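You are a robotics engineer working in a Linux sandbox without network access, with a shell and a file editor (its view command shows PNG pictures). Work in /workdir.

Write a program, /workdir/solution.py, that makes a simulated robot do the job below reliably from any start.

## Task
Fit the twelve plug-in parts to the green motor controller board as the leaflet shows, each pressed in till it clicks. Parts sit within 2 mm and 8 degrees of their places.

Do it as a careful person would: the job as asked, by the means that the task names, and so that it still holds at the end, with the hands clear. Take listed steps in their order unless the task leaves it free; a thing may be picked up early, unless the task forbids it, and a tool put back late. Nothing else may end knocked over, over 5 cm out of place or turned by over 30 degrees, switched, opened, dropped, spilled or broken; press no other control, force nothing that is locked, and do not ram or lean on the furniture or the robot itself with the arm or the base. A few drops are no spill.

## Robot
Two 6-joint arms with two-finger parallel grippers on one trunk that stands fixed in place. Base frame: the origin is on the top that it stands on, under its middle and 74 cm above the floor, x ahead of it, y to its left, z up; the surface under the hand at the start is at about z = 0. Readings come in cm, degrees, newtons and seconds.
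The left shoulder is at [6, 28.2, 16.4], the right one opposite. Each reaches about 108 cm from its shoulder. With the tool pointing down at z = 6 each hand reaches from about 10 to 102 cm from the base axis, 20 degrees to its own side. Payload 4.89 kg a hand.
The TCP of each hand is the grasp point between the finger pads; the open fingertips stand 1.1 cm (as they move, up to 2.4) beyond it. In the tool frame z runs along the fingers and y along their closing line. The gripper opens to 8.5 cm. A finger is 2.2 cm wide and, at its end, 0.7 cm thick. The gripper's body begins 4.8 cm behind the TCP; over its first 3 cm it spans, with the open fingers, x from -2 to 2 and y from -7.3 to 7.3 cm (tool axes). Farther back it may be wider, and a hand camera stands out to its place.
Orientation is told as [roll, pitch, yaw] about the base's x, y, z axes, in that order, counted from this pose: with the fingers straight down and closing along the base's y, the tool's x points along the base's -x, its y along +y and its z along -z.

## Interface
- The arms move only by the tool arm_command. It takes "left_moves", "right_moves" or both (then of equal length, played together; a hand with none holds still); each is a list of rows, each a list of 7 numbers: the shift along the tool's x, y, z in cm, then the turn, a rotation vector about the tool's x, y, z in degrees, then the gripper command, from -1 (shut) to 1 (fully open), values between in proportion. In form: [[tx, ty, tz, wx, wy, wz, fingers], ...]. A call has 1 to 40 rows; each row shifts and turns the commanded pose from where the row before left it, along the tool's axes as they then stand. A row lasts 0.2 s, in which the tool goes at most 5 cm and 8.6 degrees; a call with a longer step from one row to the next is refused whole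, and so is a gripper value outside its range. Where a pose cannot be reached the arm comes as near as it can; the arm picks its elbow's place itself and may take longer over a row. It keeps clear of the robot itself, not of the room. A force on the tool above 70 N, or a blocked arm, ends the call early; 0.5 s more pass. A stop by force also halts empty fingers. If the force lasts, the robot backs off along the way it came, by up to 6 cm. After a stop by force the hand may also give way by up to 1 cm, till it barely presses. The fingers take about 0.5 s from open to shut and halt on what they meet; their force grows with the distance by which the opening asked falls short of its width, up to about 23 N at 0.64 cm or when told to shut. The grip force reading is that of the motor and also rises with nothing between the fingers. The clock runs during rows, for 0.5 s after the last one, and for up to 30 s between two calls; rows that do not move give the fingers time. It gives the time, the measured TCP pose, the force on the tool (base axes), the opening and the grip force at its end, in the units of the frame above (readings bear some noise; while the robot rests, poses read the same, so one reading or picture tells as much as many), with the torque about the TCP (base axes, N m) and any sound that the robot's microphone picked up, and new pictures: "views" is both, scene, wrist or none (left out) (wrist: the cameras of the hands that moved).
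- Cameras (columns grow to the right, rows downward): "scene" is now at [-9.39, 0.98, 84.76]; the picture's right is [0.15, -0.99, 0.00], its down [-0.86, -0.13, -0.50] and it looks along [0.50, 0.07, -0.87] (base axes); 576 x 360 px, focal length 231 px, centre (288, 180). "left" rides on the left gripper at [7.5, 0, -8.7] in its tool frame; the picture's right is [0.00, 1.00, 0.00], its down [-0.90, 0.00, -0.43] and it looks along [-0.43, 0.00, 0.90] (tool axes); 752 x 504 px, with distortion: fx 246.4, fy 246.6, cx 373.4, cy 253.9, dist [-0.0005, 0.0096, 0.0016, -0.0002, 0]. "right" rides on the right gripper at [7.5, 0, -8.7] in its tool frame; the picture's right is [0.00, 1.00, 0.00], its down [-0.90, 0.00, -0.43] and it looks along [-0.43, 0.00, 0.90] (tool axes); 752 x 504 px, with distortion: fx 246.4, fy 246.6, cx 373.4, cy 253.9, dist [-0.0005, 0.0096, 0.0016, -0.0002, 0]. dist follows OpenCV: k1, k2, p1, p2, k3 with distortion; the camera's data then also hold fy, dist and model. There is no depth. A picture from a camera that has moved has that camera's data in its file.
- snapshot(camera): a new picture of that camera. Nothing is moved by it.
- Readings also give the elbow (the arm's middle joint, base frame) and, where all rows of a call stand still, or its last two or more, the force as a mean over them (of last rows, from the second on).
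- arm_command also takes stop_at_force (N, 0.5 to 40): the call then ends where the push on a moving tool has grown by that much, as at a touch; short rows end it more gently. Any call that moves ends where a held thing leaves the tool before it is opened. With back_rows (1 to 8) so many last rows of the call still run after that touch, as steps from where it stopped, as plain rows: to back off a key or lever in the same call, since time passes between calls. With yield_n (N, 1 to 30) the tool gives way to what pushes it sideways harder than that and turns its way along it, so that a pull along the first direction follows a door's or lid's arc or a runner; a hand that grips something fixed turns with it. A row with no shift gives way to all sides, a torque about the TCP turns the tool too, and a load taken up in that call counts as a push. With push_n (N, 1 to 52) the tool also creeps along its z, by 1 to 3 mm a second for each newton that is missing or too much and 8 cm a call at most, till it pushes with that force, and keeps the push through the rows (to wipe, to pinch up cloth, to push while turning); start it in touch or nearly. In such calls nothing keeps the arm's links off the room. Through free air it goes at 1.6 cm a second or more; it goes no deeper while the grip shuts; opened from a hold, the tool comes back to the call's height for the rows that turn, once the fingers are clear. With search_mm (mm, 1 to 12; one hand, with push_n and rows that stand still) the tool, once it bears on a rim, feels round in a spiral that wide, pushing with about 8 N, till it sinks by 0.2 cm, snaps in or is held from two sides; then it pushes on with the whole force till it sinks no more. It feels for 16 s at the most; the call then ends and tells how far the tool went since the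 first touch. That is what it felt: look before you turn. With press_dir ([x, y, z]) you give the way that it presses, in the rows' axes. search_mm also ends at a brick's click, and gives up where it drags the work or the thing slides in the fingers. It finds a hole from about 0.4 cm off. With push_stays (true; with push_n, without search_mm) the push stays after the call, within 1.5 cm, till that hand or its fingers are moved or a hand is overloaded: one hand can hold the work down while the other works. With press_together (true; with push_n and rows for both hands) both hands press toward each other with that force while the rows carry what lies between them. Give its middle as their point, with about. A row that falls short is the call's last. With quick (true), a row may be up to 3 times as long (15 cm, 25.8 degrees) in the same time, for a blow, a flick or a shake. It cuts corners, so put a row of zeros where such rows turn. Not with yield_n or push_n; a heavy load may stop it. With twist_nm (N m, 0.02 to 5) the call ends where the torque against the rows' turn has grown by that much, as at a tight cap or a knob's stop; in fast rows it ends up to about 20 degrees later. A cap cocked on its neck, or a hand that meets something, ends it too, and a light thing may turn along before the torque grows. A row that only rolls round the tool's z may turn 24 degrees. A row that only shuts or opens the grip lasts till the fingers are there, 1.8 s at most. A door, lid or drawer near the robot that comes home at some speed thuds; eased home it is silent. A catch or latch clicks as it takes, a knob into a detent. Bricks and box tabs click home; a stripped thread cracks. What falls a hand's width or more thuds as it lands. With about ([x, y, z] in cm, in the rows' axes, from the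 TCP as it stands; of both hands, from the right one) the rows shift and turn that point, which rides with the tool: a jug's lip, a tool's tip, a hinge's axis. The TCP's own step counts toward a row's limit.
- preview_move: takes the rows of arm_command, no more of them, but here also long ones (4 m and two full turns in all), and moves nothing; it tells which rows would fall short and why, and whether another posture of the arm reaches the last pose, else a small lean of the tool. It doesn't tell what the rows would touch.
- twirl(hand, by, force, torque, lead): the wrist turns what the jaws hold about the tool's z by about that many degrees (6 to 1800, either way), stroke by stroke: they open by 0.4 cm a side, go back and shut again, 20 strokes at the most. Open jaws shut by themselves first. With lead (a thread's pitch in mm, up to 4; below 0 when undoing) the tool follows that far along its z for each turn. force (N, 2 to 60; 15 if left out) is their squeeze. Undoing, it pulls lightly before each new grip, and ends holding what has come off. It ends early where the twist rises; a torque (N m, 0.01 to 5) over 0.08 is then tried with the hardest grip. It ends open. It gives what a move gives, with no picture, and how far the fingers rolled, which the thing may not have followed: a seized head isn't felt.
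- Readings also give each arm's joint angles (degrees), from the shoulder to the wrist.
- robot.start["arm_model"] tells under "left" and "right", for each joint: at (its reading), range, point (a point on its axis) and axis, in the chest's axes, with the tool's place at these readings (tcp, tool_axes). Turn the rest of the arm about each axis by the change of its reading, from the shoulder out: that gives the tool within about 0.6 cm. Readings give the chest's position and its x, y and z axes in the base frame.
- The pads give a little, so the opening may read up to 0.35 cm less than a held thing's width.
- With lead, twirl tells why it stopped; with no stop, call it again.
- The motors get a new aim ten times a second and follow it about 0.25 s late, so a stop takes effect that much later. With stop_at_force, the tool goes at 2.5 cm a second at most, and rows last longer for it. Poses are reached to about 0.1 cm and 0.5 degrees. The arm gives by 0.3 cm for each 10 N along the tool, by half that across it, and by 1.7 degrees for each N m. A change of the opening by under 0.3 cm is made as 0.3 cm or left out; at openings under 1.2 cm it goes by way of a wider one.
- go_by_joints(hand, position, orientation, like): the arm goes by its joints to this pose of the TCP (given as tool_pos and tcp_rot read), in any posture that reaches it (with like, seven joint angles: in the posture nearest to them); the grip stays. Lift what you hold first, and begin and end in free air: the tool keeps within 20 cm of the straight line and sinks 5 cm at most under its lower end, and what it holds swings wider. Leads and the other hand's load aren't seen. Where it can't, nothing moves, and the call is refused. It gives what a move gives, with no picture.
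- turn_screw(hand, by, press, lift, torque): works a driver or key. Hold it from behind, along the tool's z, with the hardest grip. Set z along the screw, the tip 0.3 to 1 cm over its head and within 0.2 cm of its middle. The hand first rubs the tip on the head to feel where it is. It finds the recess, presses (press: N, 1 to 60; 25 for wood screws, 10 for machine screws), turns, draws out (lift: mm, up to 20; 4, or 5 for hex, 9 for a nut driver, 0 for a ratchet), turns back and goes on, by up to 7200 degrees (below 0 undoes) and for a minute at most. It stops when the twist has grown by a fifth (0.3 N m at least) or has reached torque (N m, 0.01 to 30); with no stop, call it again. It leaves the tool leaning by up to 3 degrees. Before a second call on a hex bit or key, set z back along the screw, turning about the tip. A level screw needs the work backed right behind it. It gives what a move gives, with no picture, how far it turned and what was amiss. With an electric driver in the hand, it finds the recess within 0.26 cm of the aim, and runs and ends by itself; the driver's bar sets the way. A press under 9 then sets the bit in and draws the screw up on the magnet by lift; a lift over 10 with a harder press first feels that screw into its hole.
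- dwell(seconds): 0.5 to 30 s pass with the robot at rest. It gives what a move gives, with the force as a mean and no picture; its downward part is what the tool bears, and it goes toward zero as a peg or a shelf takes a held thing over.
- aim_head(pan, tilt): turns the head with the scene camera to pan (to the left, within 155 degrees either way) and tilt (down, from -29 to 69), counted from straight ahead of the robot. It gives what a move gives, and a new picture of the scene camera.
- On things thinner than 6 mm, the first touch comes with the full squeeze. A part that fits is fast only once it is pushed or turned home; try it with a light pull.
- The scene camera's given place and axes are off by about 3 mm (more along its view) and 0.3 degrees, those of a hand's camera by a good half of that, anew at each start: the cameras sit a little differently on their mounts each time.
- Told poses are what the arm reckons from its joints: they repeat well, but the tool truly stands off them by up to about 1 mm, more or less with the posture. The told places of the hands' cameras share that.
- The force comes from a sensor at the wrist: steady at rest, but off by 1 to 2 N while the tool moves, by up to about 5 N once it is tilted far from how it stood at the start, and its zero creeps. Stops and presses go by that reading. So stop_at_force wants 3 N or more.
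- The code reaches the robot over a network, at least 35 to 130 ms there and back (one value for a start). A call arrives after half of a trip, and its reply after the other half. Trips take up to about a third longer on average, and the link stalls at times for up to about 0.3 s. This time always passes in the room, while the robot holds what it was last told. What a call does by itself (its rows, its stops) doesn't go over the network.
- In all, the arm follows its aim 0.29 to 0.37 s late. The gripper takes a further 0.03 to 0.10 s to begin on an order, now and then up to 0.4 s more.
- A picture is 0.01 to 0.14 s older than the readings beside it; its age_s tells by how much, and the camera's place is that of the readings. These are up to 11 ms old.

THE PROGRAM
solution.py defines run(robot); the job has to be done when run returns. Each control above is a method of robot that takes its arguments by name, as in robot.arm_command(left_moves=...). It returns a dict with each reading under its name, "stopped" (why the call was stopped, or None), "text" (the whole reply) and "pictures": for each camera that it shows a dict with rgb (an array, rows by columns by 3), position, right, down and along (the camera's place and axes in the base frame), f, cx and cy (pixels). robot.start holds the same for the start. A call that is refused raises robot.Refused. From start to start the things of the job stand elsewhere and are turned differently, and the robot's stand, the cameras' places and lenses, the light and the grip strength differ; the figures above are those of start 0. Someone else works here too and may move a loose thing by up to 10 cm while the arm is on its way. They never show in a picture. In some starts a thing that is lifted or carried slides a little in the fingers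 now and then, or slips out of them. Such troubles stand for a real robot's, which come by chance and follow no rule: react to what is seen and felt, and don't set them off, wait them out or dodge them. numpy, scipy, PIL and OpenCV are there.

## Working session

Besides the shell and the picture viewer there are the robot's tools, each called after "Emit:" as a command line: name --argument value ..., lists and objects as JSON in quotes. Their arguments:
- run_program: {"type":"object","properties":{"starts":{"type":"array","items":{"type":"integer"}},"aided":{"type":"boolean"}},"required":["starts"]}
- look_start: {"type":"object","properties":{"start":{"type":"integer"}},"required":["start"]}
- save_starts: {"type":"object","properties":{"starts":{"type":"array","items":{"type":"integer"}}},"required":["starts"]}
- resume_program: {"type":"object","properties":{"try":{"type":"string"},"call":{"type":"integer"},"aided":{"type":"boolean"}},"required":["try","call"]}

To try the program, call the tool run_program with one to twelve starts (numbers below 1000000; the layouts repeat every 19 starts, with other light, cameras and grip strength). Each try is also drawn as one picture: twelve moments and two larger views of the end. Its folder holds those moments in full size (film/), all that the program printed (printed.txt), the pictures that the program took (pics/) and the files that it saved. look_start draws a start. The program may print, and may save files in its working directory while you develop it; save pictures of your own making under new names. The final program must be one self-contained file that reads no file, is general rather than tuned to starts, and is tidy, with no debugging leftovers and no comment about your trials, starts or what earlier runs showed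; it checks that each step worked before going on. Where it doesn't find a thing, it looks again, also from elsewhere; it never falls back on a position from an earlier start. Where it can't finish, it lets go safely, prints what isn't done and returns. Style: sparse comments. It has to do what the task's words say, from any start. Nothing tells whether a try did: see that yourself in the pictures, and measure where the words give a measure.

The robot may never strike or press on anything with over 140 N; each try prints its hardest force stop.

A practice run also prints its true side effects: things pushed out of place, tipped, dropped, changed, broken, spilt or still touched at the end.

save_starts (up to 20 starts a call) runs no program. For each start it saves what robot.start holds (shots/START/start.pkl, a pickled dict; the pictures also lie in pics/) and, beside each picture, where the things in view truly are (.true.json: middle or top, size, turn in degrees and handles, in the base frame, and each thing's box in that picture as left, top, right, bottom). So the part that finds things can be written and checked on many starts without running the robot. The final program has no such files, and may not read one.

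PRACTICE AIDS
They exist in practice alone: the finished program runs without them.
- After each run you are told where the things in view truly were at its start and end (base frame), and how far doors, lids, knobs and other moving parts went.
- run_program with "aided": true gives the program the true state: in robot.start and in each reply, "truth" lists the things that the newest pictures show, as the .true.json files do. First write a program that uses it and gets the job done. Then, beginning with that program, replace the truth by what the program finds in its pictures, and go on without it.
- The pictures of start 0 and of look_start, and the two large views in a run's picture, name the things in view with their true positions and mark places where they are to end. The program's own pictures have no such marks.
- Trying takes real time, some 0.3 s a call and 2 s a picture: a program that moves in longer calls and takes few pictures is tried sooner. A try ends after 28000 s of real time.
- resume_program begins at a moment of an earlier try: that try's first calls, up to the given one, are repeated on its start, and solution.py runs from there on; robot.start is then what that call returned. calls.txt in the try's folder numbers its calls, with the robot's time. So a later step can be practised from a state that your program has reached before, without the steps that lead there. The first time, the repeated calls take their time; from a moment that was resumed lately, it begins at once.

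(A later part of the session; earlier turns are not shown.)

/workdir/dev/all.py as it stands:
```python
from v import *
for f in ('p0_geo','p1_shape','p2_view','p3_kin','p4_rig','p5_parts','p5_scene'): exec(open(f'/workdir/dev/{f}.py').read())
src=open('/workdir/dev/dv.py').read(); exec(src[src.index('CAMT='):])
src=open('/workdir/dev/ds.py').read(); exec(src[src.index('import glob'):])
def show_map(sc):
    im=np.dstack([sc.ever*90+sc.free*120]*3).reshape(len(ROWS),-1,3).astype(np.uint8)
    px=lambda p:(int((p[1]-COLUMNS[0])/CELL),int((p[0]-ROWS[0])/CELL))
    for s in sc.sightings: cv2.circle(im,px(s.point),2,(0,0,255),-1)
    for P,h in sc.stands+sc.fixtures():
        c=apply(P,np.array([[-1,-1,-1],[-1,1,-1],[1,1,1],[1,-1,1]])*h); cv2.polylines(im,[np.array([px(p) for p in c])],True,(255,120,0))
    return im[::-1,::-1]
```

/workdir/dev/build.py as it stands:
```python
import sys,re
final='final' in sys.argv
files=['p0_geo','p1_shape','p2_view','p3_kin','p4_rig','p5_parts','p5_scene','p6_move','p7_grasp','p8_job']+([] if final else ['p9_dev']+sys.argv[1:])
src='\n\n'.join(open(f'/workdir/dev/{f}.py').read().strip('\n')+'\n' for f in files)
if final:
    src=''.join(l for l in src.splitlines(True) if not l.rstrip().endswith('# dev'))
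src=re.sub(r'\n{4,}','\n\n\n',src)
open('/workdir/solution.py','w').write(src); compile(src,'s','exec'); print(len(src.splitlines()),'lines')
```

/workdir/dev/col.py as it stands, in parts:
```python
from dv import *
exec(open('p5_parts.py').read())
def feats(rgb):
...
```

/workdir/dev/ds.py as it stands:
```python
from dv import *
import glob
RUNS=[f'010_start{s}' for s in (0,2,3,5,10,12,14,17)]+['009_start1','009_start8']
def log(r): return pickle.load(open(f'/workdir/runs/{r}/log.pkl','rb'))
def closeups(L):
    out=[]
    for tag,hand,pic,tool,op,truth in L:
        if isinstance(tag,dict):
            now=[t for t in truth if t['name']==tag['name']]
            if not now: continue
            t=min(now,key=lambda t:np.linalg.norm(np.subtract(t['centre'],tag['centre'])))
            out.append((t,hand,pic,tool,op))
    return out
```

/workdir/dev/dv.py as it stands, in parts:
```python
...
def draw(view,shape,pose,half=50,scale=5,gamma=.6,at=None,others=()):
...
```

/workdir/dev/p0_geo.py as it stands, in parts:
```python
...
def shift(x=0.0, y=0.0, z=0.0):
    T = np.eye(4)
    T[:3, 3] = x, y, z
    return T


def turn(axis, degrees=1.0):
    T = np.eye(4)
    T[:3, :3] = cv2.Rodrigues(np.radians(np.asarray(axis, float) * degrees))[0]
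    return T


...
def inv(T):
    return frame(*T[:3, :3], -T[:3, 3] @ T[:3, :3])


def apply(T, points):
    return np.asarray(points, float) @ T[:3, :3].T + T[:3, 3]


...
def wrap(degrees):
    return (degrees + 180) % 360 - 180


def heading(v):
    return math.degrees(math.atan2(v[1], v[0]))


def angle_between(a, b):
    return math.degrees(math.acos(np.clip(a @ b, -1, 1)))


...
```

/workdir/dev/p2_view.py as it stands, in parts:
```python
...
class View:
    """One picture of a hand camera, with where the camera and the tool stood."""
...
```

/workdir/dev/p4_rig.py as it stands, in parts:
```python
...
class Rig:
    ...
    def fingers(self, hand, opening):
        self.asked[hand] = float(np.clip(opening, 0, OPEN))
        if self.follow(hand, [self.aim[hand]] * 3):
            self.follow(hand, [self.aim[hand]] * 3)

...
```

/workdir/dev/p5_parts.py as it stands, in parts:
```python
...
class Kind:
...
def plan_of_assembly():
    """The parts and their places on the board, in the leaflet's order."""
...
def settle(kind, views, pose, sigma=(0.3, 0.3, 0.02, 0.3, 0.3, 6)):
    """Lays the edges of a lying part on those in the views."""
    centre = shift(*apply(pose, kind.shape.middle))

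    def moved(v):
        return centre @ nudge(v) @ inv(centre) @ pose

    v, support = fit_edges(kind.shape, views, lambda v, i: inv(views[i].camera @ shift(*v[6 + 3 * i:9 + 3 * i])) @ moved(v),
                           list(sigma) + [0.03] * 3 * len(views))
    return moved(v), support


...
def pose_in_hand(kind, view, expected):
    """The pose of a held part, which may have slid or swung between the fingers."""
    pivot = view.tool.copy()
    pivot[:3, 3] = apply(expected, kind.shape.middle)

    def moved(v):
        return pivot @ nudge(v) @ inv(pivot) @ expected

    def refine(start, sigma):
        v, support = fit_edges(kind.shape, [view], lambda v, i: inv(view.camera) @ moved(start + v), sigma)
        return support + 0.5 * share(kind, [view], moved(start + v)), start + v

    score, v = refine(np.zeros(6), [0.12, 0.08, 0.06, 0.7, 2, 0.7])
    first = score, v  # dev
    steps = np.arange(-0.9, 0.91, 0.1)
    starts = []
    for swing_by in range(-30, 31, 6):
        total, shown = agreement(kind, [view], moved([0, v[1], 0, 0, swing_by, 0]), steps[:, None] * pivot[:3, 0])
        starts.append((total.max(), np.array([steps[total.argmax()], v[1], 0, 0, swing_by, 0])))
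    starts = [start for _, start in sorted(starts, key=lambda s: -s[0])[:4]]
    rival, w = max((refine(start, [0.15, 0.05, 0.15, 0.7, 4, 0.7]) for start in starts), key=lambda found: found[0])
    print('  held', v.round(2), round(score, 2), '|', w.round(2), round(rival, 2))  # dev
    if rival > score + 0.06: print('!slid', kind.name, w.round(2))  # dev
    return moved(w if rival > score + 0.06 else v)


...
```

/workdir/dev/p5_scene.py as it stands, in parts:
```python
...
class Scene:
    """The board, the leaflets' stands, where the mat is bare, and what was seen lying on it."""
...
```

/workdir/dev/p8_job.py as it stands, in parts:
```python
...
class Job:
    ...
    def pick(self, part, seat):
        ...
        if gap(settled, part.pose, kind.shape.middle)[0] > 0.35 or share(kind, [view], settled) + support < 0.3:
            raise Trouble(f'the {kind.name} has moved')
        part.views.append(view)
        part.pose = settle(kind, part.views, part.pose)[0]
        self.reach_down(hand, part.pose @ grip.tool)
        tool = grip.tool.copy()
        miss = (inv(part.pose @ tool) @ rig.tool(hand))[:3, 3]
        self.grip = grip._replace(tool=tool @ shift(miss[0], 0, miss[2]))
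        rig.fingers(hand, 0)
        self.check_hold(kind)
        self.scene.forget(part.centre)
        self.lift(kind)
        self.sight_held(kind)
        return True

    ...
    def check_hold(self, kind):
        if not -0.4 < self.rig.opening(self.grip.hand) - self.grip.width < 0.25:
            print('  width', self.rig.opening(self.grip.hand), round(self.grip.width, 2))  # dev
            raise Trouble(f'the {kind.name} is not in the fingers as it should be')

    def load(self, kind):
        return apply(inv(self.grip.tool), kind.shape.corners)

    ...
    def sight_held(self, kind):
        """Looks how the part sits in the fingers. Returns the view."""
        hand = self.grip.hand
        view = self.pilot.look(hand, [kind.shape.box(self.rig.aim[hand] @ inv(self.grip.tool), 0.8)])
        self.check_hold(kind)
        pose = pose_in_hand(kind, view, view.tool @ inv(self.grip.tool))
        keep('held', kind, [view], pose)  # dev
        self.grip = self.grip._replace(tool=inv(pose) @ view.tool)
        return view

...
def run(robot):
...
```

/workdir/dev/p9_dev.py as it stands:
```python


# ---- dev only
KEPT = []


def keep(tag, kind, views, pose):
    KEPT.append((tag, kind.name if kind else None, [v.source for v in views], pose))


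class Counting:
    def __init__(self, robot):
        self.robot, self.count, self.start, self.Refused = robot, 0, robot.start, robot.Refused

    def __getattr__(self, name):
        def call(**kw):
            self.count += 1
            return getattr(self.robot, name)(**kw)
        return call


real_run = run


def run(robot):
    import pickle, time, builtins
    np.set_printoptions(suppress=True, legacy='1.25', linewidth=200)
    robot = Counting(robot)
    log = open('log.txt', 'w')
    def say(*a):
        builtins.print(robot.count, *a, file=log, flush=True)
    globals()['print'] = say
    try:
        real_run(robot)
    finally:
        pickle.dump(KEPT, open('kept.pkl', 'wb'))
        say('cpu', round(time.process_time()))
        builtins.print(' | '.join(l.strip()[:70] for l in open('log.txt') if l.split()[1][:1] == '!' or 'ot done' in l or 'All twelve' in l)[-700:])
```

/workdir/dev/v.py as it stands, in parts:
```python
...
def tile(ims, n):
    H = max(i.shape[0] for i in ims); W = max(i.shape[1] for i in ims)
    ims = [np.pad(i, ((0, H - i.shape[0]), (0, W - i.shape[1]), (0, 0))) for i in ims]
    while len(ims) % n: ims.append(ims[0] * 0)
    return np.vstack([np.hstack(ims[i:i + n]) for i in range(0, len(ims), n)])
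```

Emit:
run_program --starts '[0,2,3,5]'

```text
start 0: the program ran to its end; ended at 1777 s after 1168 calls; force stops 0; side effects: none; picture: runs/014_start0/film.png
truly, at the start (base frame, cm): green terminal block middle [50.9, 3.6, 0.7], turned 44.0 degrees; orange terminal block middle [44.2, 28.6, 0.7], turned -98.0 degrees; pink fuse middle [26.3, 30.6, 0.7], turned -111.0 degrees; yellow fuse middle [36.0, -30.4, 0.7], turned 143.0 degrees; white relay middle [48.3, 19.9, 1.1], turned -148.0 degrees; white relay middle [24.3, -6.0, 1.1], turned 97.0 degrees; purple motor driver middle [20.2, -22.4, 1.1], turned 134.0 degrees; purple motor driver middle [23.4, 35.5, 1.1], turned 108.0 degrees; blue processor module middle [47.0, -33.9, 0.8], turned 17.0 degrees; red display module middle [35.8, 24.9, 0.9], turned 78.0 degrees; black knob middle [25.7, -28.1, 0.9], turned 109.0 degrees; leaflet middle [64.5, 3.2, 13.3], turned -91.0 degrees
truly, at the end (base frame, cm): green terminal block middle [43.4, 7.8, 3.5], turned -90.0 degrees; orange terminal block middle [43.4, 3.0, 3.5], turned -90.0 degrees; grey terminal block middle [43.4, -1.0, 3.5], turned -90.0 degrees; pink fuse middle [43.4, -5.2, 3.5], turned -90.0 degrees; yellow fuse middle [43.4, -9.0, 3.5], turned -90.0 degrees; white relay middle [38.6, -4.6, 4.1], turned 90.0 degrees; white relay middle [38.6, -9.0, 4.1], turned -90.0 degrees; purple motor driver middle [38.6, 5.0, 3.5], turned -90.0 degrees; purple motor driver middle [38.6, 9.0, 3.5], turned -90.0 degrees; blue processor module middle [38.4, 0.4, 3.2], turned -90.0 degrees; red display module middle [33.2, 5.6, 3.3], turned -90.0 degrees; black knob middle [33.0, -3.4, 3.9], turned 105.0 degrees
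   0.03  0.03  0.04 -0.36 -0.06] | 323 !slid green terminal block [-0.02  0.02  0.18  0.19  5.37 -0.23] | 407 !slid yellow fuse [ 0.09  0.04  0.02  0.06  6.13 -0.05] | 522 !slid pink fuse [ 0.17  0.03  0.01 -0.03  6.13  0.03] | 524 !the right arm stopped: stopped in row 22 (right hand): the held t | 591 !slid pink fuse [-0.13  0.01  0.07 -0.05 -1.81  0.04] | 670 !the right arm stopped: stopped in row 29 (right hand): the held t | 695 !the processor module did not come away | 904 !slid relay [-0.01  0.1   0.04  0.21 -0.56  0.32] | 1052 !slid display module [ -0.13  -0.11  -0.16  -0.23 -12.97  -0.43] | 1052 !the display module has slid too far in the fingers | 1168 All twelve parts are fitted.

start 2: the program ran to its end; ended at 1584 s after 1045 calls; force stops 0; side effects: none; picture: runs/014_start2/film.png
truly, at the start (base frame, cm): green terminal block middle [51.1, 14.7, 0.7], turned 58.0 degrees; orange terminal block middle [35.2, 24.8, 0.7], turned 122.0 degrees; grey terminal block middle [21.5, 7.6, 0.7], turned 68.0 degrees; pink fuse middle [44.8, 37.3, 0.7], turned 91.0 degrees; yellow fuse middle [24.2, 12.3, 0.7], turned -108.0 degrees; white relay middle [39.1, 39.5, 1.1], turned -19.0 degrees; white relay middle [50.3, -8.6, 1.1], turned -101.0 degrees; purple motor driver middle [28.4, -18.6, 1.1], turned 84.0 degrees; purple motor driver middle [40.0, 26.5, 1.1], turned -39.0 degrees; blue processor module middle [41.1, -19.5, 0.8], turned -14.0 degrees; red display module middle [55.3, 38.4, 0.9], turned -124.0 degrees; black knob middle [40.3, -26.9, 0.9], turned 175.0 degrees; leaflet middle [64.7, 4.6, 13.3], turned -91.0 degrees
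truly, at the end (base frame, cm): green terminal block middle [43.4, 12.8, 3.5], turned -90.0 degrees; orange terminal block middle [43.4, 8.0, 3.5], turned -89.0 degrees; grey terminal block middle [43.4, 4.0, 3.5], turned -90.0 degrees; pink fuse middle [43.4, -0.2, 3.5], turned 90.0 degrees; yellow fuse middle [43.4, -4.0, 3.5], turned 90.0 degrees; white relay middle [38.6, 0.4, 4.1], turned -90.0 degrees; white relay middle [38.6, -4.0, 4.1], turned 90.0 degrees; purple motor driver middle [38.6, 10.0, 3.5], turned -90.0 degrees; purple motor driver middle [38.6, 14.0, 3.5], turned -90.0 degrees; blue processor module middle [38.4, 5.4, 3.2], turned -90.0 degrees; red display module middle [33.2, 10.6, 3.3], turned -90.0 degrees; black knob middle [33.0, 1.6, 3.9], turned 162.0 degrees; teal lithium cell middle [28.8, -60.8, 1.3], turned -90.0 degrees; teal lithium cell middle [28.8, -65.2, 1.3], turned -90.0 degrees; cream cell rest middle [28.8, -63.0, 0.5], turned -90.0 degrees; orange grip cover middle [47.8, -62.0, 1.0], turned -93.0 degrees
125 !slid grey terminal block [ 0.18  0.    0.06 -0.04  7.05  0.04] | 215 !slid orange terminal block [-0.09 -0.01  0.1  -0.01 -1.1   0.02] | 248 !slid orange terminal block [-0.04 -0.04  0.13  0.13 -1.54 -0.13] | 335 !slid green terminal block [-0.21  0.03  0.18  0.01 -1.42  0.  ] | 400 !slid green terminal block [-0.11 -0.06  0.01  0.03  3.26 -0.16] | 451 !slid yellow fuse [-0.15 -0.07  0.04 -0.01 -3.27  0.02] | 1045 All twelve parts are fitted.

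start 3: the program ran to its end; ended at 1694 s after 1116 calls; force stops 0; side effects: none; picture: runs/014_start3/film.png
truly, at the start (base frame, cm): green terminal block middle [38.4, -15.7, 0.7], turned 20.0 degrees; orange terminal block middle [50.1, 11.3, 0.7], turned 25.0 degrees; grey terminal block middle [37.2, 50.4, 0.7], turned -136.0 degrees; pink fuse middle [32.8, 26.5, 0.7], turned -86.0 degrees; yellow fuse middle [50.4, -7.7, 0.7], turned -89.0 degrees; white relay middle [18.5, 13.6, 1.1], turned -43.0 degrees; white relay middle [27.2, -23.8, 1.1], turned 68.0 degrees; purple motor driver middle [48.5, -12.3, 1.1], turned 58.0 degrees; purple motor driver middle [19.6, 34.3, 1.1], turned -74.0 degrees; blue processor module middle [40.7, -27.9, 0.8], turned -32.0 degrees; red display module middle [18.3, -3.3, 0.9], turned -65.0 degrees; black knob middle [41.6, -8.8, 0.9], turned -149.0 degrees; leaflet middle [63.9, 10.0, 13.3], turned -90.0 degrees; orange grip cover middle [47.8, -57.0, 1.0], turned -93.0 degrees
truly, at the end (base frame, cm): green terminal block middle [43.4, 17.8, 3.5], turned -90.0 degrees; orange terminal block middle [43.4, 13.0, 3.5], turned -91.0 degrees; grey terminal block middle [43.4, 9.0, 3.5], turned -90.0 degrees; pink fuse middle [43.4, 4.8, 3.5], turned 90.0 degrees; yellow fuse middle [43.4, 1.0, 3.5], turned 90.0 degrees; white relay middle [38.6, 5.4, 4.1], turned 90.0 degrees; white relay middle [38.6, 1.0, 4.1], turned -90.0 degrees; purple motor driver middle [38.6, 19.0, 3.5], turned -90.0 degrees; purple motor driver middle [38.6, 15.0, 3.5], turned -90.0 degrees; blue processor module middle [38.4, 10.4, 3.2], turned -90.0 degrees; red display module middle [33.2, 15.6, 3.3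], turned -90.0 degrees; black knob middle [33.0, 6.6, 3.9], turned -144.0 degrees; teal lithium cell middle [28.8, -60.2, 1.3], turned -90.0 degrees; teal lithium cell middle [28.8, -55.8, 1.3], turned -90.0 degrees; cream cell rest middle [28.8, -58.0, 0.5], turned -90.0 degrees; white key board middle [36.8, -69.5, 1.3], turned -93.0 degrees
nal block [-0.03 -0.09  0.13 -0.16  6.68  0.1 ] | 425 !slid green terminal block [-0.14  0.09  0.02  0.14  1.64 -0.06] | 507 !slid yellow fuse [ 0.1   0.07  0.04  0.12  5.8  -0.1 ] | 544 !slid yellow fuse [-0.01  0.09  0.03  0.15  5.29  0.06] | 554 !slid yellow fuse [-0.12  0.02  0.02  0.1  -7.28 -0.1 ] | 601 !slid pink fuse [ 0.32  0.06  0.03  0.07 12.85 -0.01] | 802 !slid motor driver [ -0.02   0.02   0.02   0.03 -28.63  -0.  ] | 806 !slid motor driver [ 0.09  0.01 -0.04  0.06 30.7   0.  ] | 861 !slid relay [ 0.04  0.06  0.12 -0.09  2.19 -0.  ] | 943 !slid relay [ 0.07 -0.04  0.21 -0.01  5.85  0.04] | 948 !slid relay [-0.19  0.03  0.02  0.01 -8.46 -0.05] | 1116 All twelve parts are fitted.

start 5: the program ran to its end; ended at 1719 s after 1125 calls; force stops 0; side effects: none; picture: runs/014_start5/film.png
truly, at the start (base frame, cm): green terminal block middle [22.4, -18.6, 0.7], turned 141.0 degrees; orange terminal block middle [56.3, 27.0, 0.7], turned 28.0 degrees; pink fuse middle [51.0, 9.2, 0.7], turned 85.0 degrees; yellow fuse middle [50.4, -16.9, 0.7], turned -67.0 degrees; white relay middle [26.3, -7.1, 1.1], turned -61.0 degrees; white relay middle [50.7, -12.1, 1.1], turned -25.0 degrees; purple motor driver middle [38.5, -42.0, 1.1], turned -58.0 degrees; purple motor driver middle [41.0, 12.4, 1.1], turned 14.0 degrees; blue processor module middle [37.9, -27.0, 0.8], turned -133.0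 degrees; red display module middle [17.0, -0.5, 0.9], turned 112.0 degrees; black knob middle [50.3, -30.9, 0.9], turned 37.0 degrees; leaflet middle [64.6, -8.4, 13.3], turned -89.0 degrees
truly, at the end (base frame, cm): green terminal block middle [43.4, 2.8, 3.5], turned -90.0 degrees; orange terminal block middle [43.4, -2.0, 3.5], turned -90.0 degrees; grey terminal block middle [43.4, -6.0, 3.5], turned -90.0 degrees; pink fuse middle [43.4, -10.2, 3.5], turned -90.0 degrees; yellow fuse middle [43.4, -14.0, 3.5], turned -90.0 degrees; white relay middle [38.6, -9.6, 4.1], turned 90.0 degrees; white relay middle [38.6, -14.0, 4.1], turned -90.0 degrees; purple motor driver middle [38.6, 4.0, 3.5], turned -90.0 degrees; purple motor driver middle [38.6, 0.0, 3.5], turned -90.0 degrees; blue processor module middle [38.4, -4.6, 3.2], turned -90.0 degrees; red display module middle [33.2, 0.6, 3.3], turned -90.0 degrees; black knob middle [33.0, -8.4, 3.9], turned 42.0 degrees; teal lithium cell middle [28.8, -70.8, 1.3], turned -90.0 degrees; teal lithium cell middle [28.8, -75.2, 1.3], turned -90.0 degrees; cream cell rest middle [28.8, -73.0, 0.5], turned -90.0 degrees
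237 !slid orange terminal block [ 0.01 -0.02  0.12  0.03  5.19 -0.06] | 270 !slid orange terminal block [-0.03  0.04  0.03  0.16  3.2  -0.14] | 557 !slid pink fuse [-0.02  0.06  0.1   0.09  5.24 -0.1 ] | 590 !slid pink fuse [-0.15 -0.02  0.12  0.04 -2.18 -0.03] | 643 !the right arm stopped: stopped in row 6 (right hand): the held th | 672 !the processor module did not come away | 1125 All twelve parts are fitted.
```

```bash
cd /workdir; cp solution.py dev/sol_014.py; cut -c1-200 runs/014_start0/log.txt | grep -v ' look ' | sed 's/stopped in row//; s/; the commanded pose is now the measured one//' | sed -n 1,175p
```

```text
86 board 10 0.54 [37.75 -0.03 -0.  ] -89.95 [[0.14, -0.21, -0.35, -0.06, -0.13, 0.08], [0.12, -0.08, 0.12, -0.06, 0.14, -0.12]]
98 grey terminal block 173.1
113   pick left tilt 45 w 1.68 to [-0. -0.  1.] share 0.91 support 0.29 gap [0.03 0.88]
120   held [ 0.06 -0.02  0.01 -0.01 -0.16 -0.  ] 0.44 | [ 0.09 -0.02 -0.02  0.04  6.54 -0.04] 0.51
120 !slid grey terminal block [ 0.09 -0.02 -0.02  0.04  6.54 -0.04]
125   held [-0.    0.03 -0.    0.09  0.27 -0.02] 0.31 | [-0.6   0.03  0.03  0.04 -0.36 -0.06] 0.45
125 !slid grey terminal block [-0.6   0.03  0.03  0.04 -0.36 -0.06]
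128   put [22.38 12.09  1.54] tilt 51 dz 0.06
150   pick left tilt 0 w 1.39 to None share 0.79 support 0.33 gap [0.02 0.53]
157   held [-0.05 -0.09 -0.   -0.25  0.15  0.07] 0.58 | [ 0.01 -0.1  -0.   -0.08  2.92  0.08] 0.58
161   held [-0.    0.03  0.    0.03  0.15  0.02] 0.35 | [ 0.12  0.03  0.   -0.03 18.86  0.  ] 0.39
161   seat [-0.04 -0.07  0.    0.01  0.03  0.02] 0.54
165   held [ 0.03  0.02  0.01  0.01 -0.17  0.02] 0.38 | [ 0.09  0.01 -0.01 -0.03 12.39 -0.03] 0.41
165   seat [-0.04 -0.07  0.01 -0.01  0.03 -0.01] 0.5
167   ready [0.03 0.02 0.97]
168   in [0.02 0.07 0.41] 
169    press:  8 (left hand): it sank and bears again, or is held from two sides [0.8 0.1 1.6] snap
169   pressed [-0.01  0.14 -0.05]
184   seated [-0.03 -0.06  0.02] 1.0 support 0.4 share 0.59
184 orange terminal block 306.3
201   pick right tilt 45 w 2.44 to [-0.  0.  1.] share 0.86 support 0.42 gap [0.19 0.42]
208   held [ 0.15  0.09  0.04  0.15  0.54 -0.05] 0.87 | [ 0.12  0.1   0.07  0.11 -5.2   0.02] 0.91
213   held [-0.09 -0.04 -0.01  0.02 -3.13  0.03] 0.87 | [-0.13 -0.05  0.04  0.04 -4.38  0.05] 0.91
216   put [22.61 16.3   1.1 ] tilt 42 dz 0.04
234   pick right tilt 0 w 1.39 to None share 0.9 support 0.55 gap [0.07 0.25]
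241   held [ 0.05  0.07  0.02  0.23  2.17 -0.19] 0.79 | [ 0.04  0.07  0.03  0.13  2.98 -0.19] 0.81
245   held [-0.1  -0.02 -0.01  0.03 -0.53 -0.1 ] 0.73 | [-0.04 -0.03 -0.04  0.06  0.45 -0.15] 0.75
245   seat [ 0.03  0.08  0.   -0.06  0.01 -0.  ] 0.66
249   held [ 0.01 -0.04  0.01  0.02  0.79 -0.12] 0.77 | [-0.03 -0.04  0.04  0.02 -2.78 -0.11] 0.78
249   seat [ 0.05  0.07  0.   -0.04 -0.   -0.02] 0.66
251   ready [ 0.   -0.02  0.98]
252   in [-0.   -0.04  0.12] 
253    press:  8 (right hand): it sank and bears again, or is held from two sides [-0.4 -1.3  2.3] snap
253   pressed [ 0.02 -0.03 -0.07]
268   seated [ 0.02  0.07 -0.01] 0.8 support 0.48 share 0.78
268 green terminal block 443.1
283   pick right tilt 0 w 2.09 to [0. 1. 0.] share 1.0 support 0.61 gap [0.01 0.06]
290   held [ 0.01  0.05 -0.01  0.24  0.78 -0.34] 0.98 | [ 0.02  0.05 -0.02  0.19  0.98 -0.36] 0.97
295   held [-0.01 -0.03  0.    0.11  0.13 -0.38] 0.89 | [-0.01 -0.03  0.    0.14  0.16 -0.38] 0.89
298   put [ 48.25 -18.95   0.68] tilt 1 dz -0.02
316   pick right tilt 45 w 3.2 to [ 0. -0.  1.] share 0.95 support 0.42 gap [0.07 0.94]
323   held [ 0.02  0.01  0.02 -0.18 -1.21  0.24] 0.87 | [-0.02  0.02  0.18  0.19  5.37 -0.23] 0.95
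323 !slid green terminal block [-0.02  0.02  0.18  0.19  5.37 -0.23]
328   held [ 0.14  0.03  0.03  0.08  1.3  -0.07] 0.84 | [-0.2   0.01 -0.01  0.07 -0.31 -0.11] 0.82
331   put [ 48.22 -20.59   0.94] tilt 52 dz -0.1
349   pick right tilt 0 w 1.39 to None share 0.84 support 0.64 gap [0.02 0.16]
356   held [-0.05 -0.04 -0.   -0.15 -0.17  0.22] 0.91 | [-0.08 -0.04  0.03 -0.09 -0.27  0.21] 0.91
360   held [-0.01  0.03 -0.    0.    0.52  0.23] 0.78 | [ 0.08  0.03 -0.06 -0.01  2.82  0.31] 0.83
360   seat [ 0.04  0.05 -0.   -0.02 -0.    0.05] 0.56
366   held [ 0.04  0.    0.   -0.02  0.09  0.18] 0.82 | [ 0.14  0.01 -0.09 -0.05  1.82  0.25] 0.83
366   seat [ 0.06  0.05 -0.   -0.01  0.03  0.04] 0.57
368   ready [0.01 0.02 1.  ]
369   in [-0.03  0.03  0.08] 
370    press:  8 (right hand): it sank and bears again, or is held from two sides [-0.7 -0.6  1.7] snap
370   pressed [-0.03  0.04 -0.06]
385   seated [ 0.02  0.09 -0.04] 2.0 support 0.51 share 0.8
385 yellow fuse 614.7
400   pick right tilt 45 w 1.51 to [-0.  0.  1.] share 0.95 support 0.57 gap [0.05 0.15]
407   held [ 0.01  0.03  0.02  0.08 -0.28 -0.02] 0.82 | [ 0.09  0.04  0.02  0.06  6.13 -0.05] 0.99
407 !slid yellow fuse [ 0.09  0.04  0.02  0.06  6.13 -0.05]
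412   held [-0.1   0.01 -0.02  0.08  0.42 -0.08] 0.9 | [-0.29  0.    0.08  0.01 -7.89  0.01] 0.94
415   put [ 37.01 -29.25   1.1 ] tilt 52 dz -0.05
433   pick right tilt 0 w 1.29 to None share 0.89 support 0.55 gap [0.03 0.06]
440   held [ 0.03 -0.05  0.01 -0.08  0.13 -0.05] 0.64 | [-0.04 -0.05  0.07 -0.01 -2.61 -0.02] 0.68
444   held [-0.08  0.03 -0.01  0.01  0.72  0.04] 0.58 | [-0.16  0.04 -0.01 -0.03 -1.8   0.03] 0.6
444   seat [ 0.03  0.06 -0.02 -0.03 -0.06 -0.13] 0.7
448   held [-0.05  0.   -0.01 -0.   -2.09  0.01] 0.66 | [-0.04  0.   -0.04 -0.01 -2.7  -0.  ] 0.65
448   seat [ 0.02  0.06 -0.01 -0.02 -0.01 -0.01] 0.7
450   ready [-0.03  0.03  1.  ]
451   in [-0.01  0.02  0.38] 
452    press:  8 (right hand): it sank and bears again, or is held from two sides [-0.3  1.2  1.7] snap
452   pressed [ 0.03 -0.03  0.  ]
467   seated [0.01 0.04 0.  ] 0.6 support 0.41 share 0.84
467 pink fuse 731.5
482   pick right tilt 0 w 2.19 to [-0.  1.  0.] share 0.98 support 0.64 gap [0.01 0.3 ]
489   held [-0.   -0.01 -0.01  0.05  0.31 -0.1 ] 0.91 | [ 0.02 -0.02 -0.04  0.06  0.38 -0.1 ] 0.91
494   held [ 0.03 -0.02 -0.    0.03 -0.03 -0.07] 0.86 | [ 0.01 -0.02  0.01  0.05  5.62 -0.06] 0.85
497   put [23.81 15.51  0.67] tilt 0 dz 0.02
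515   pick right tilt 45 w 1.51 to [-0.  0.  1.] share 0.91 support 0.46 gap [0.06 0.47]
522   held [ 0.1   0.03  0.01 -0.02  0.09  0.04] 0.83 | [ 0.17  0.03  0.01 -0.03  6.13  0.03] 0.99
522 !slid pink fuse [ 0.17  0.03  0.01 -0.03  6.13  0.03]
524 !the right arm stopped:  22 (right hand): the held thing left the tool
546   pick right tilt 0 w 1.51 to [0. 1. 0.] share 0.86 support 0.45 gap [0.03 0.52]
553   held [ 0.01  0.02  0.01  0.05  0.6  -0.14] 0.79 | [-0.01  0.03  0.07  0.04  1.8  -0.12] 0.83
558   held [ 0.02 -0.03  0.02 -0.03  0.81 -0.05] 0.8 | [-0.02 -0.03  0.08 -0.    0.61 -0.04] 0.84
561   put [23.94 14.91  0.66] tilt 1 dz 0.02
579   pick right tilt 45 w 1.51 to [-0. -0.  1.] share 0.94 support 0.48 gap [0.03 0.43]
586   held [ 0.02 -0.04  0.01 -0.09 -0.57  0.02] 0.8 | [ 0.05 -0.04  0.09 -0.1   2.35  0.1 ] 0.85
591   held [-0.01 -0.   -0.   -0.01  0.31 -0.02] 0.76 | [-0.13  0.01  0.07 -0.05 -1.81  0.04] 0.87
591 !slid pink fuse [-0.13  0.01  0.07 -0.05 -1.81  0.04]
594   put [22.86 14.23  1.11] tilt 43 dz 0.01
612   pick right tilt 0 w 1.29 to None share 0.75 support 0.54 gap [0.02 0.21]
619   held [-0.03 -0.06  0.   -0.02 -0.55 -0.06] 0.55 | [-0.05 -0.06  0.05  0.05 -2.23 -0.04] 0.55
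623   held [-0.02  0.05  0.    0.05 -0.27  0.04] 0.65 | [-0.05  0.06  0.04  0.03 -0.87  0.01] 0.66
623   seat [ 0.02  0.08 -0.01 -0.04 -0.01  0.01] 0.7
627   held [ 0.03  0.    0.01  0.05 -0.28 -0.02] 0.71 | [ 0.01  0.    0.03  0.06 -0.39 -0.03] 0.72
627   seat [ 0.01  0.08 -0.   -0.02 -0.03  0.01] 0.7
629   ready [ 0.   -0.01  0.94]
630   in [ 0.   -0.    0.12] 
631    press:  8 (right hand): it sank and bears again, or is held from two sides [-0.1  0.3  2. ] snap
631   pressed [ 0.02 -0.02 -0.03]
646   seated [ 0.02  0.06 -0.04] 0.4 support 0.46 share 0.75
646 processor module 982.6
661   pick right tilt 0 w 1.8 to None share 0.82 support 0.67 gap [0.05 0.15]
668   held [ 0.    0.    0.    0.07 -0.36 -0.05] 0.82 | [-0.    0.    0.01  0.08 -0.46 -0.05] 0.82
670 !the right arm stopped:  29 (right hand): the held thing left the tool
685   strays [971   3   2   2]
689   snatch right [ 45.9 -15.5   4.8] 2.2 of [ 45.  -15.2   4.1] [5.4 2.4 4.4]
695 !the processor module did not come away
712   pick right tilt 0 w 1.8 to None share 0.8 support 0.69 gap [0.05 0.08]
719   held [ 0.02 -0.02 -0.    0.02 -0.18  0.05] 0.83 | [-0.08 -0.01  0.12  0.05 -0.69  0.11] 0.89
724   held [-0.06  0.09 -0.01  0.09 -0.18  0.14] 0.59 | [-0.16  0.09  0.06  0.03  0.48  0.06] 0.55
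724   seat [ 0.05  0.07  0.02 -0.06  0.02  0.04] 0.56
728   held [ 0.01 -0.01  0.01  0.07  0.01  0.04] 0.58 | [-0.01 -0.01  0.02  0.07 -0.17  0.02] 0.58
728   seat [ 0.06  0.06 -0.   -0.09  0.03  0.04] 0.56
730   ready [-0.02  0.04  0.98]
731   in [-0.    0.02  0.13] 
732    press:  8 (right hand): it sank and bears again, or is held from two sides [-2.1  0.7  2.2] snap
732   pressed [ 0.01 -0.01 -0.02]
747   seated [ 0.07  0.05 -0.03] 0.4 support 0.61 share 0.73
747 motor driver 1133.6
762   pick right tilt 0 w 1.6 to None share 0.86 support 0.52 gap [0.04 0.4 ]
769   held [ 0.03  0.03  0.01 -0.1  -0.46  0.16] 0.83 | [ 0.02  0.04 -0.01 -0.09 -2.71  0.13] 0.84
773   held [ 0.02 -0.08  0.   -0.03  0.04 -0.11] 0.88 | [ 0.27 -0.09  0.02  0.   21.09 -0.06] 0.75
773   seat [0.02 0.05 0.01 0.03 0.02 0.02] 0.59
777   held [ 0.    0.01 -0.   -0.03 -0.01  0.06] 0.88 | [ 0.24  0.    0.04 -0.01 21.95 -0.02] 0.77
777   seat [ 0.02  0.05 -0.    0.04  0.03  0.01] 0.56
779   ready [-0.01 -0.02  0.99]
780   in [-0.03  0.01  0.13] 
781    press:  8 (right hand): it sank and bears again, or is held from two sides [ 0.2 -0.4  2.3] snap
781   pressed [-0.01 -0.   -0.02]
796   seated [ 0.01  0.05 -0.02] 0.3 support 0.57 share 0.88
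796 motor driver 1206.2
813   pick left tilt 0 w 1.6 to None share 0.75 support 0.51 gap [0.11 0.08]
820   held [-0.05 -0.02 -0.01  0.07  0.3  -0.09] 0.71 | [ -0.09  -0.01   0.05   0.08 -21.04  -0.07] 0.71
824   held [ 0.17 -0.    0.02  0.02 -0.53 -0.04] 0.83 | [ 0.57  0.    0.04  0.01 27.52 -0.01] 0.74
824   seat [ 0.01 -0.03 -0.    0.02  0.02 -0.  ] 0.51
830   held [ 0.02  0.04 -0.    0.05 -0.03  0.03] 0.83 | [ 0.35  0.03  0.02 -0.02 24.69 -0.02] 0.74
830   seat [-0.01 -0.04  0.01  0.02  0.01 -0.02] 0.51
832   ready [-0.01 -0.    1.01]
833   in [0.   0.01 0.11] 
834    press:  8 (left hand): it sank and bears again, or is held from two sides [ 0.6 -0.5  2.2] snap
834   pressed [-0.02  0.02 -0.02]
849   seated [-0.04 -0.06  0.02] 0.8 support 0.46 share 0.86
849 relay 1300.7
864   pick left tilt 45 w 2.8 to [-0. -0.  1.] share 0.92 support 0.53 gap [0.05 0.2 ]
871   held [ 0.04  0.09  0.02  0.15 -1.47 -0.08] 0.96 | [-0.01  0.09  0.09  0.23 -2.66 -0.2 ] 1.01
876   held [ 0.04 -0.07  0.    0.17  0.19 -0.29] 0.62 | [ 0.09 -0.06 -0.09  0.17  1.29 -0.14] 0.65
879   put [44.8  18.89  1.73] tilt 44 dz 0.06
897   pick left tilt 0 w 2.11 to None share 0.86 support 0.55 gap [0.02 0.47]
904   held [ 0.    0.02  0.02  0.03 -0.55  0.06] 0.9 | [-0.01  0.1   0.04  0.21 -0.56  0.32] 1.01
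904 !slid relay [-0.01  0.1   0.04  0.21 -0.56  0.32]
908   held [-0.02 -0.01 -0.   -0.04 -0.13  0.03] 0.68 | [ -0.91   0.01   0.01   0.14 -11.43   0.07] 0.48
908   seat [-0.05 -0.04  0.02 -0.02  0.02 -0.08] 0.53
916   held [ 0.02  0.    0.01  0.    0.12 -0.06] 0.68 | [-0.94  0.04  0.    0.2  -5.32  0.06] 0.44
916   seat [-0.04 -0.05  0.01 -0.02  0.02 -0.05] 0.54
918   ready [ 0.03 -0.04  1.  ]
919   in [ 0.01 -0.    0.3 ] 
920    press:  8 (left hand): it sank and bears again, or is held from two sides [0.4 0.2 1.8] snap
920   pressed [ 0.03  0.01 -0.08]
935   seated [-0.05 -0.06  0.05] 0.2 support 0.6 share 0.58
935 relay 1426.5
950   pick left tilt 35 w 2.8 to [ 0. -0.  1.] share 0.8 support 0.72 gap [0.02 0.21]
957   held [ 0.02 -0.01  0.02 -0.12  1.33  0.12] 1.06 | [-0.17  0.02  0.03 -0.01 -7.43  0.14] 0.98
962   held [-0.11  0.   -0.02  0.08  0.27 -0.12] 0.95 | [ -0.47  -0.02   0.15   0.08 -13.41  -0.23] 0.89
965   put [23.11 -5.84  1.9 ] tilt 57 dz -0.25
983   pick left tilt 0 w 2.11 to None share 0.71 support 0.64 gap [0.03 0.18]
990   held [-0.02  0.07 -0.05  0.28  0.03  0.05] 0.96 | [ 0.    0.07 -0.07  0.22 -0.02 -0.01] 0.96
994   held [-0.03 -0.06  0.03 -0.15  0.1  -0.14] 0.79 | [-0.04 -0.07  0.08 -0.09  4.25 -0.05] 0.81
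994   seat [-0.03 -0.07  0.02 -0.07 -0.03  0.03] 0.43
1000   held [ 0.01  0.    0.04  0.02 -0.23 -0.08] 0.78 | [ 0.07  0.01 -0.01  0.06 10.38  0.02] 0.71
1000   seat [-0.05 -0.07 -0.   -0.07 -0.02  0.  ] 0.41
1008   ready [-0.03 -0.02  1.01]
1009   in [-0.02  0.03  0.43] 
1010    press:  8 (left hand): it sank and bears again, or is held from two sides [-2.3  0.   2. ] snap
```

```bash
cd /workdir/dev; grep cpu ../runs/014*/log.txt; cat > k.py <<'E'
from all import *
import sys,glob
def keep(*a): pass
KINDS={k.name:k for k,_,_ in plan_of_assembly()}
def view_of(run,src):
    n,hand,pic,tool,op,mount=src
    pic=dict(pic); pic['rgb']=cv2.imread(f'/workdir/runs/{run}/pics/{n:03d}_{hand}.png')[:,:,::-1]
    v=View(pic,tool,op,mount); v.n=n; v.hand=hand; v.op=op; return v
def kept(run): return pickle.load(open(f'/workdir/runs/{run}/kept.pkl','rb'))
def entry(run,n,tag=None):
    for t,name,srcs,pose in kept(run):
        if max(s[0] for s in srcs)==n and tag in (None,t): return KINDS.get(name),[view_of(run,s) for s in srcs],pose
def label(im,t):
    im=im.copy(); cv2.putText(im,t,(4,16),0,.5,(255,255,255),1,cv2.LINE_AA); return im
def scene_of(run):
    l=open(f'/workdir/runs/{run}/log.txt').readline().replace('[',' ').replace(']',' ').split()
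    sc=Scene(); sc.board=shift(*map(float,l[4:7]))@turn(Z,float(l[7])); sc.stands=[]; return sc
def held(run,n,half=45,scale=3.5):
    k,(v,),P=entry(run,n,'held')
    if isinstance(P,tuple): P=P[0]
    return label(draw(v,k.shape,P,half=half,scale=scale),f'{run[-7:]} {n} {k.name}')
def out(ims,n=4): cv2.imwrite('/workdir/pics/a.png',tile(ims,n))
E
grep -h -B3 -A1 'slid display' ../runs/014_start0/log.txt; grep -B3 -A6 'slid motor' ../runs/014_start3/log.txt | cut -c1-150; python - <<'E'
from k import *
r='014_start0'; q='014_start3'
out([held(r,n) for n in (120,125,323,407)]+[held(q,n) for n in (601,802,806,948)]+[held(r,n,70,2.25) for n in (1048,1052)]+[held(q,554),held(r,412)])
E
```

```text
../runs/014_start0/log.txt:1168 cpu 131
../runs/014_start2/log.txt:1045 cpu 125
../runs/014_start3/log.txt:1116 cpu 126
../runs/014_start5/log.txt:1125 cpu 127
1040   pick left tilt 0 w 2.46 to None share 0.74 support 0.67 gap [0.01 0.06]
1047   held [-0.02  0.08  0.    0.11  0.71  0.02] 0.9 | [-0.03  0.08  0.01  0.06  0.62  0.  ] 0.9
1052   held [ 0.02  0.01  0.01 -0.02  0.06  0.17] 0.53 | [ -0.13  -0.11  -0.16  -0.23 -12.97  -0.43] 0.62
1052 !slid display module [ -0.13  -0.11  -0.16  -0.23 -12.97  -0.43]
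1052   seat [-0.03 -0.06 -0.02 -0.02 -0.    0.02] 0.41
788   look right [19.6 34.3  1.1] up [-0. -0.  1.] margin 2.0 [0.93, 0.92]
795   pick right tilt 0 w 1.6 to None share 0.87 support 0.45 gap [0.05 0.06]
802   held [-0.    0.03  0.    0.04  0.19 -0.01] 0.62 | [ -0.02   0.02   0.02   0.03 -28.63  -0.  ] 0.68
802 !slid motor driver [ -0.02   0.02   0.02   0.03 -28.63  -0.  ]
806   held [ 0.06 -0.01  0.01  0.02  0.19  0.  ] 0.63 | [ 0.09  0.01 -0.04  0.06 30.7   0.  ] 0.79
806 !slid motor driver [ 0.09  0.01 -0.04  0.06 30.7   0.  ]
806   seat [ 0.02  0.06  0.02 -0.02 -0.02  0.03] 0.47
816   held [-0.01 -0.01  0.    0.02 -0.3  -0.04] 0.63 | [ 0.5  -0.02 -0.    0.02 28.66 -0.05] 0.59
816   seat [ 0.02  0.06 -0.02 -0.01 -0.04  0.01] 0.49
822   ready [ 0.01 -0.02  0.92]
823   in [-0.    0.03  0.12] 
824    press: stopped in row 8 (right hand): it sank and bears again, or is held from two sides; the commanded pose is now the measured one [-1.  -1.8[ WARN:0@1.000] global loadsave.cpp:275 findDecoder imread_('/workdir/runs/014_start0/pics/120_left.png'): can't open/read file: check file path/integrity
Traceback (most recent call last):
  File "<stdin>", line 3, in <module>
  File "/workdir/dev/k.py", line 19, in held
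    k,(v,),P=entry(run,n,'held')
             ~~~~~^^^^^^^^^^^^^^
  File "/workdir/dev/k.py", line 12, in entry
    if max(s[0] for s in srcs)==n and tag in (None,t): return KINDS.get(name),[view_of(run,s) for s in srcs],pose
                                                                               ~~~~~~~^^^^^^^
  File "/workdir/dev/k.py", line 7, in view_of
    pic=dict(pic); pic['rgb']=cv2.imread(f'/workdir/runs/{run}/pics/{n:03d}_{hand}.png')[:,:,::-1]
                              ~~~~~~~~~~~~~~~~~~~~~~~~~~~~~~~~~~~~~~~~~~~~~~~~~~~~~~~~~~^^^^^^^^^^
TypeError: 'NoneType' object is not subscriptable
```

View /workdir/pics/a.png

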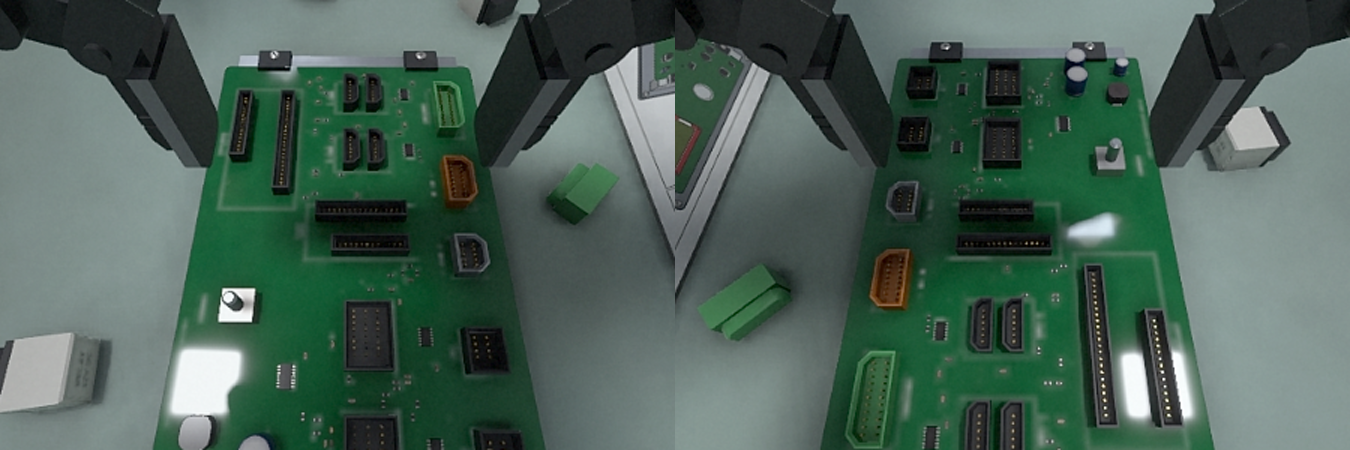

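```bash
cd /workdir; ls runs/014_start0/pics | grep png | sort -n | sed -n 1,34p | tr '\n' ' '; grep -n snapshot runs/014_start0/calls.txt | head -30 | tr '\n' ' '; ls runs/014_start0/pics | wc -l; grep -c snapshot runs/014_start0/calls.txt
```

```text
000_left.png 000_right.png 000_scene.png 012_left.png 017_left.png 022_left.png 028_left.png 035_right.png 040_right.png 045_right.png 051_right.png 057_right.png 062_right.png 067_right.png 072_right.png 077_right.png 086_left.png 090_left.png 096_left.png 100_left.png 105_left.png 110_left.png 114_left.png 119_left.png 123_left.png 128_left.png 136_left.png 143_left.png 149_left.png 160_left.png 164_left.png 169_left.png 177_left.png 185_left.png 10:10 15.6 s snapshot 14:14 20.4 s snapshot 18:18 27.2 s snapshot 23:23 38.6 s snapshot 29:29 49.1 s snapshot 33:33 53.9 s snapshot 37:37 60.7 s snapshot 42:42 72.1 s snapshot 47:47 83.5 s snapshot 51:51 88.8 s snapshot 55:55 96.6 s snapshot 59:59 101.8 s snapshot 63:63 108.8 s snapshot 70:70 127.2 s snapshot 74:74 132.4 s snapshot 78:78 140.2 s snapshot 82:82 145.6 s snapshot 86:86 154.2 s snapshot 90:90 161.9 s snapshot 94:94 167.6 s snapshot 98:98 173.2 s snapshot 102:102 177.6 s snapshot 106:106 185.6 s snapshot 113:113 194.9 s snapshot 120:120 204.4 s snapshot 125:125 213.8 s snapshot 135:135 228.3 s snapshot 139:139 236.2 s snapshot 143:143 247.3 s snapshot 150:150 257.8 s snapshot 400
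197
```

```bash
cd /workdir/dev; python - <<'E'
s=open('k.py').read()
s=s.replace("cv2.imread(f'/workdir/runs/{run}/pics/{n:03d}_{hand}.png')","cv2.imread(files(run)[n])")
s=s.replace("def view_of","""@functools.lru_cache(None)
def files(run):
    fs=sorted(glob.glob(f'/workdir/runs/{run}/pics/*png'),key=lambda f:int(f.split('/')[-1].split('_')[0]))[3:]
    return dict(zip([int(l.split()[0]) for l in open(f'/workdir/runs/{run}/calls.txt') if 'snapshot' in l],fs))
def view_of""")
open('k.py','w').write(s)
E
python - <<'E'
from k import *
r='014_start0'; q='014_start3'
out([held(r,n) for n in (120,125,323,407)]+[held(q,n) for n in (601,802,806,948)]+[held(r,n,70,2.25) for n in (1047,1052)]+[held(q,554),held(r,412)])
E
```

```text
(no output)
```

View /workdir/pics/a.png

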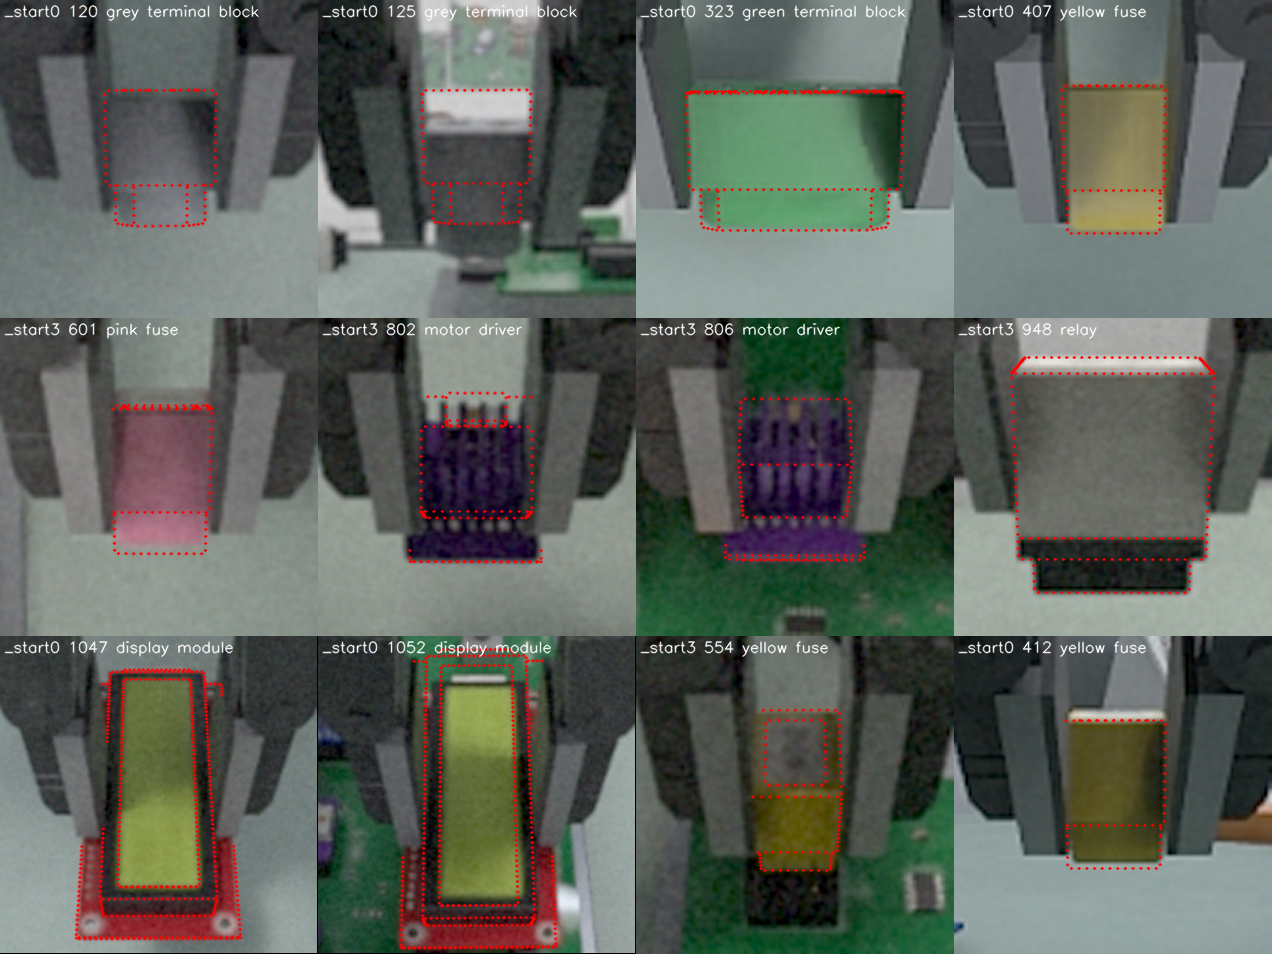

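```bash
cd /workdir/dev; python - <<'E'
def sub(f,a,b):
    s=open(f).read(); assert a in s,(f,a); open(f,'w').write(s.replace(a,b))
sub('p5_parts.py',"    if rival > score + 0.06: print('!slid', kind.name, w.round(2))  # dev\n    return moved(w if rival > score + 0.06 else v)","    return moved(v)")
sub('p8_job.py','''        pose = pose_in_hand(kind, view, view.tool @ inv(self.grip.tool))
        keep('held', kind, [view], pose)  # dev
''','''        pose = pose_in_hand(kind, view, view.tool @ inv(self.picked))
        keep('held', kind, [view], (pose, view.tool @ inv(self.picked), true_held(self.rig, kind, view, view.tool @ inv(self.picked))))  # dev
''')
sub('p8_job.py',"        rig.fingers(hand, 0)\n        self.check_hold(kind)","        self.picked = self.grip.tool\n        rig.fingers(hand, 0)\n        self.check_hold(kind)")
sub('p9_dev.py','class Counting:','''def true_held(rig, kind, view, pose):
    c = apply(pose, kind.shape.middle)
    ts = [t for t in rig.state.get('truth') or [] if 'centre' in t and np.linalg.norm(t['centre'] - c) < 1.5]
    if not ts:
        return None
    t = min(ts, key=lambda t: np.linalg.norm(t['centre'] - c))
    d = t['centre'] - c
    print('  true tool', (d @ view.tool[:3, :3]).round(2), 'base', d.round(2), 'tilt', t.get('tilt'), 'expected', round(angle_between(pose[:3, 2], Z)), 'yaw', round(wrap(t['yaw'] - heading(pose[:3, 0]))))
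    return t


class Counting:''')
E
python build.py
```

```text
1819 lines
```

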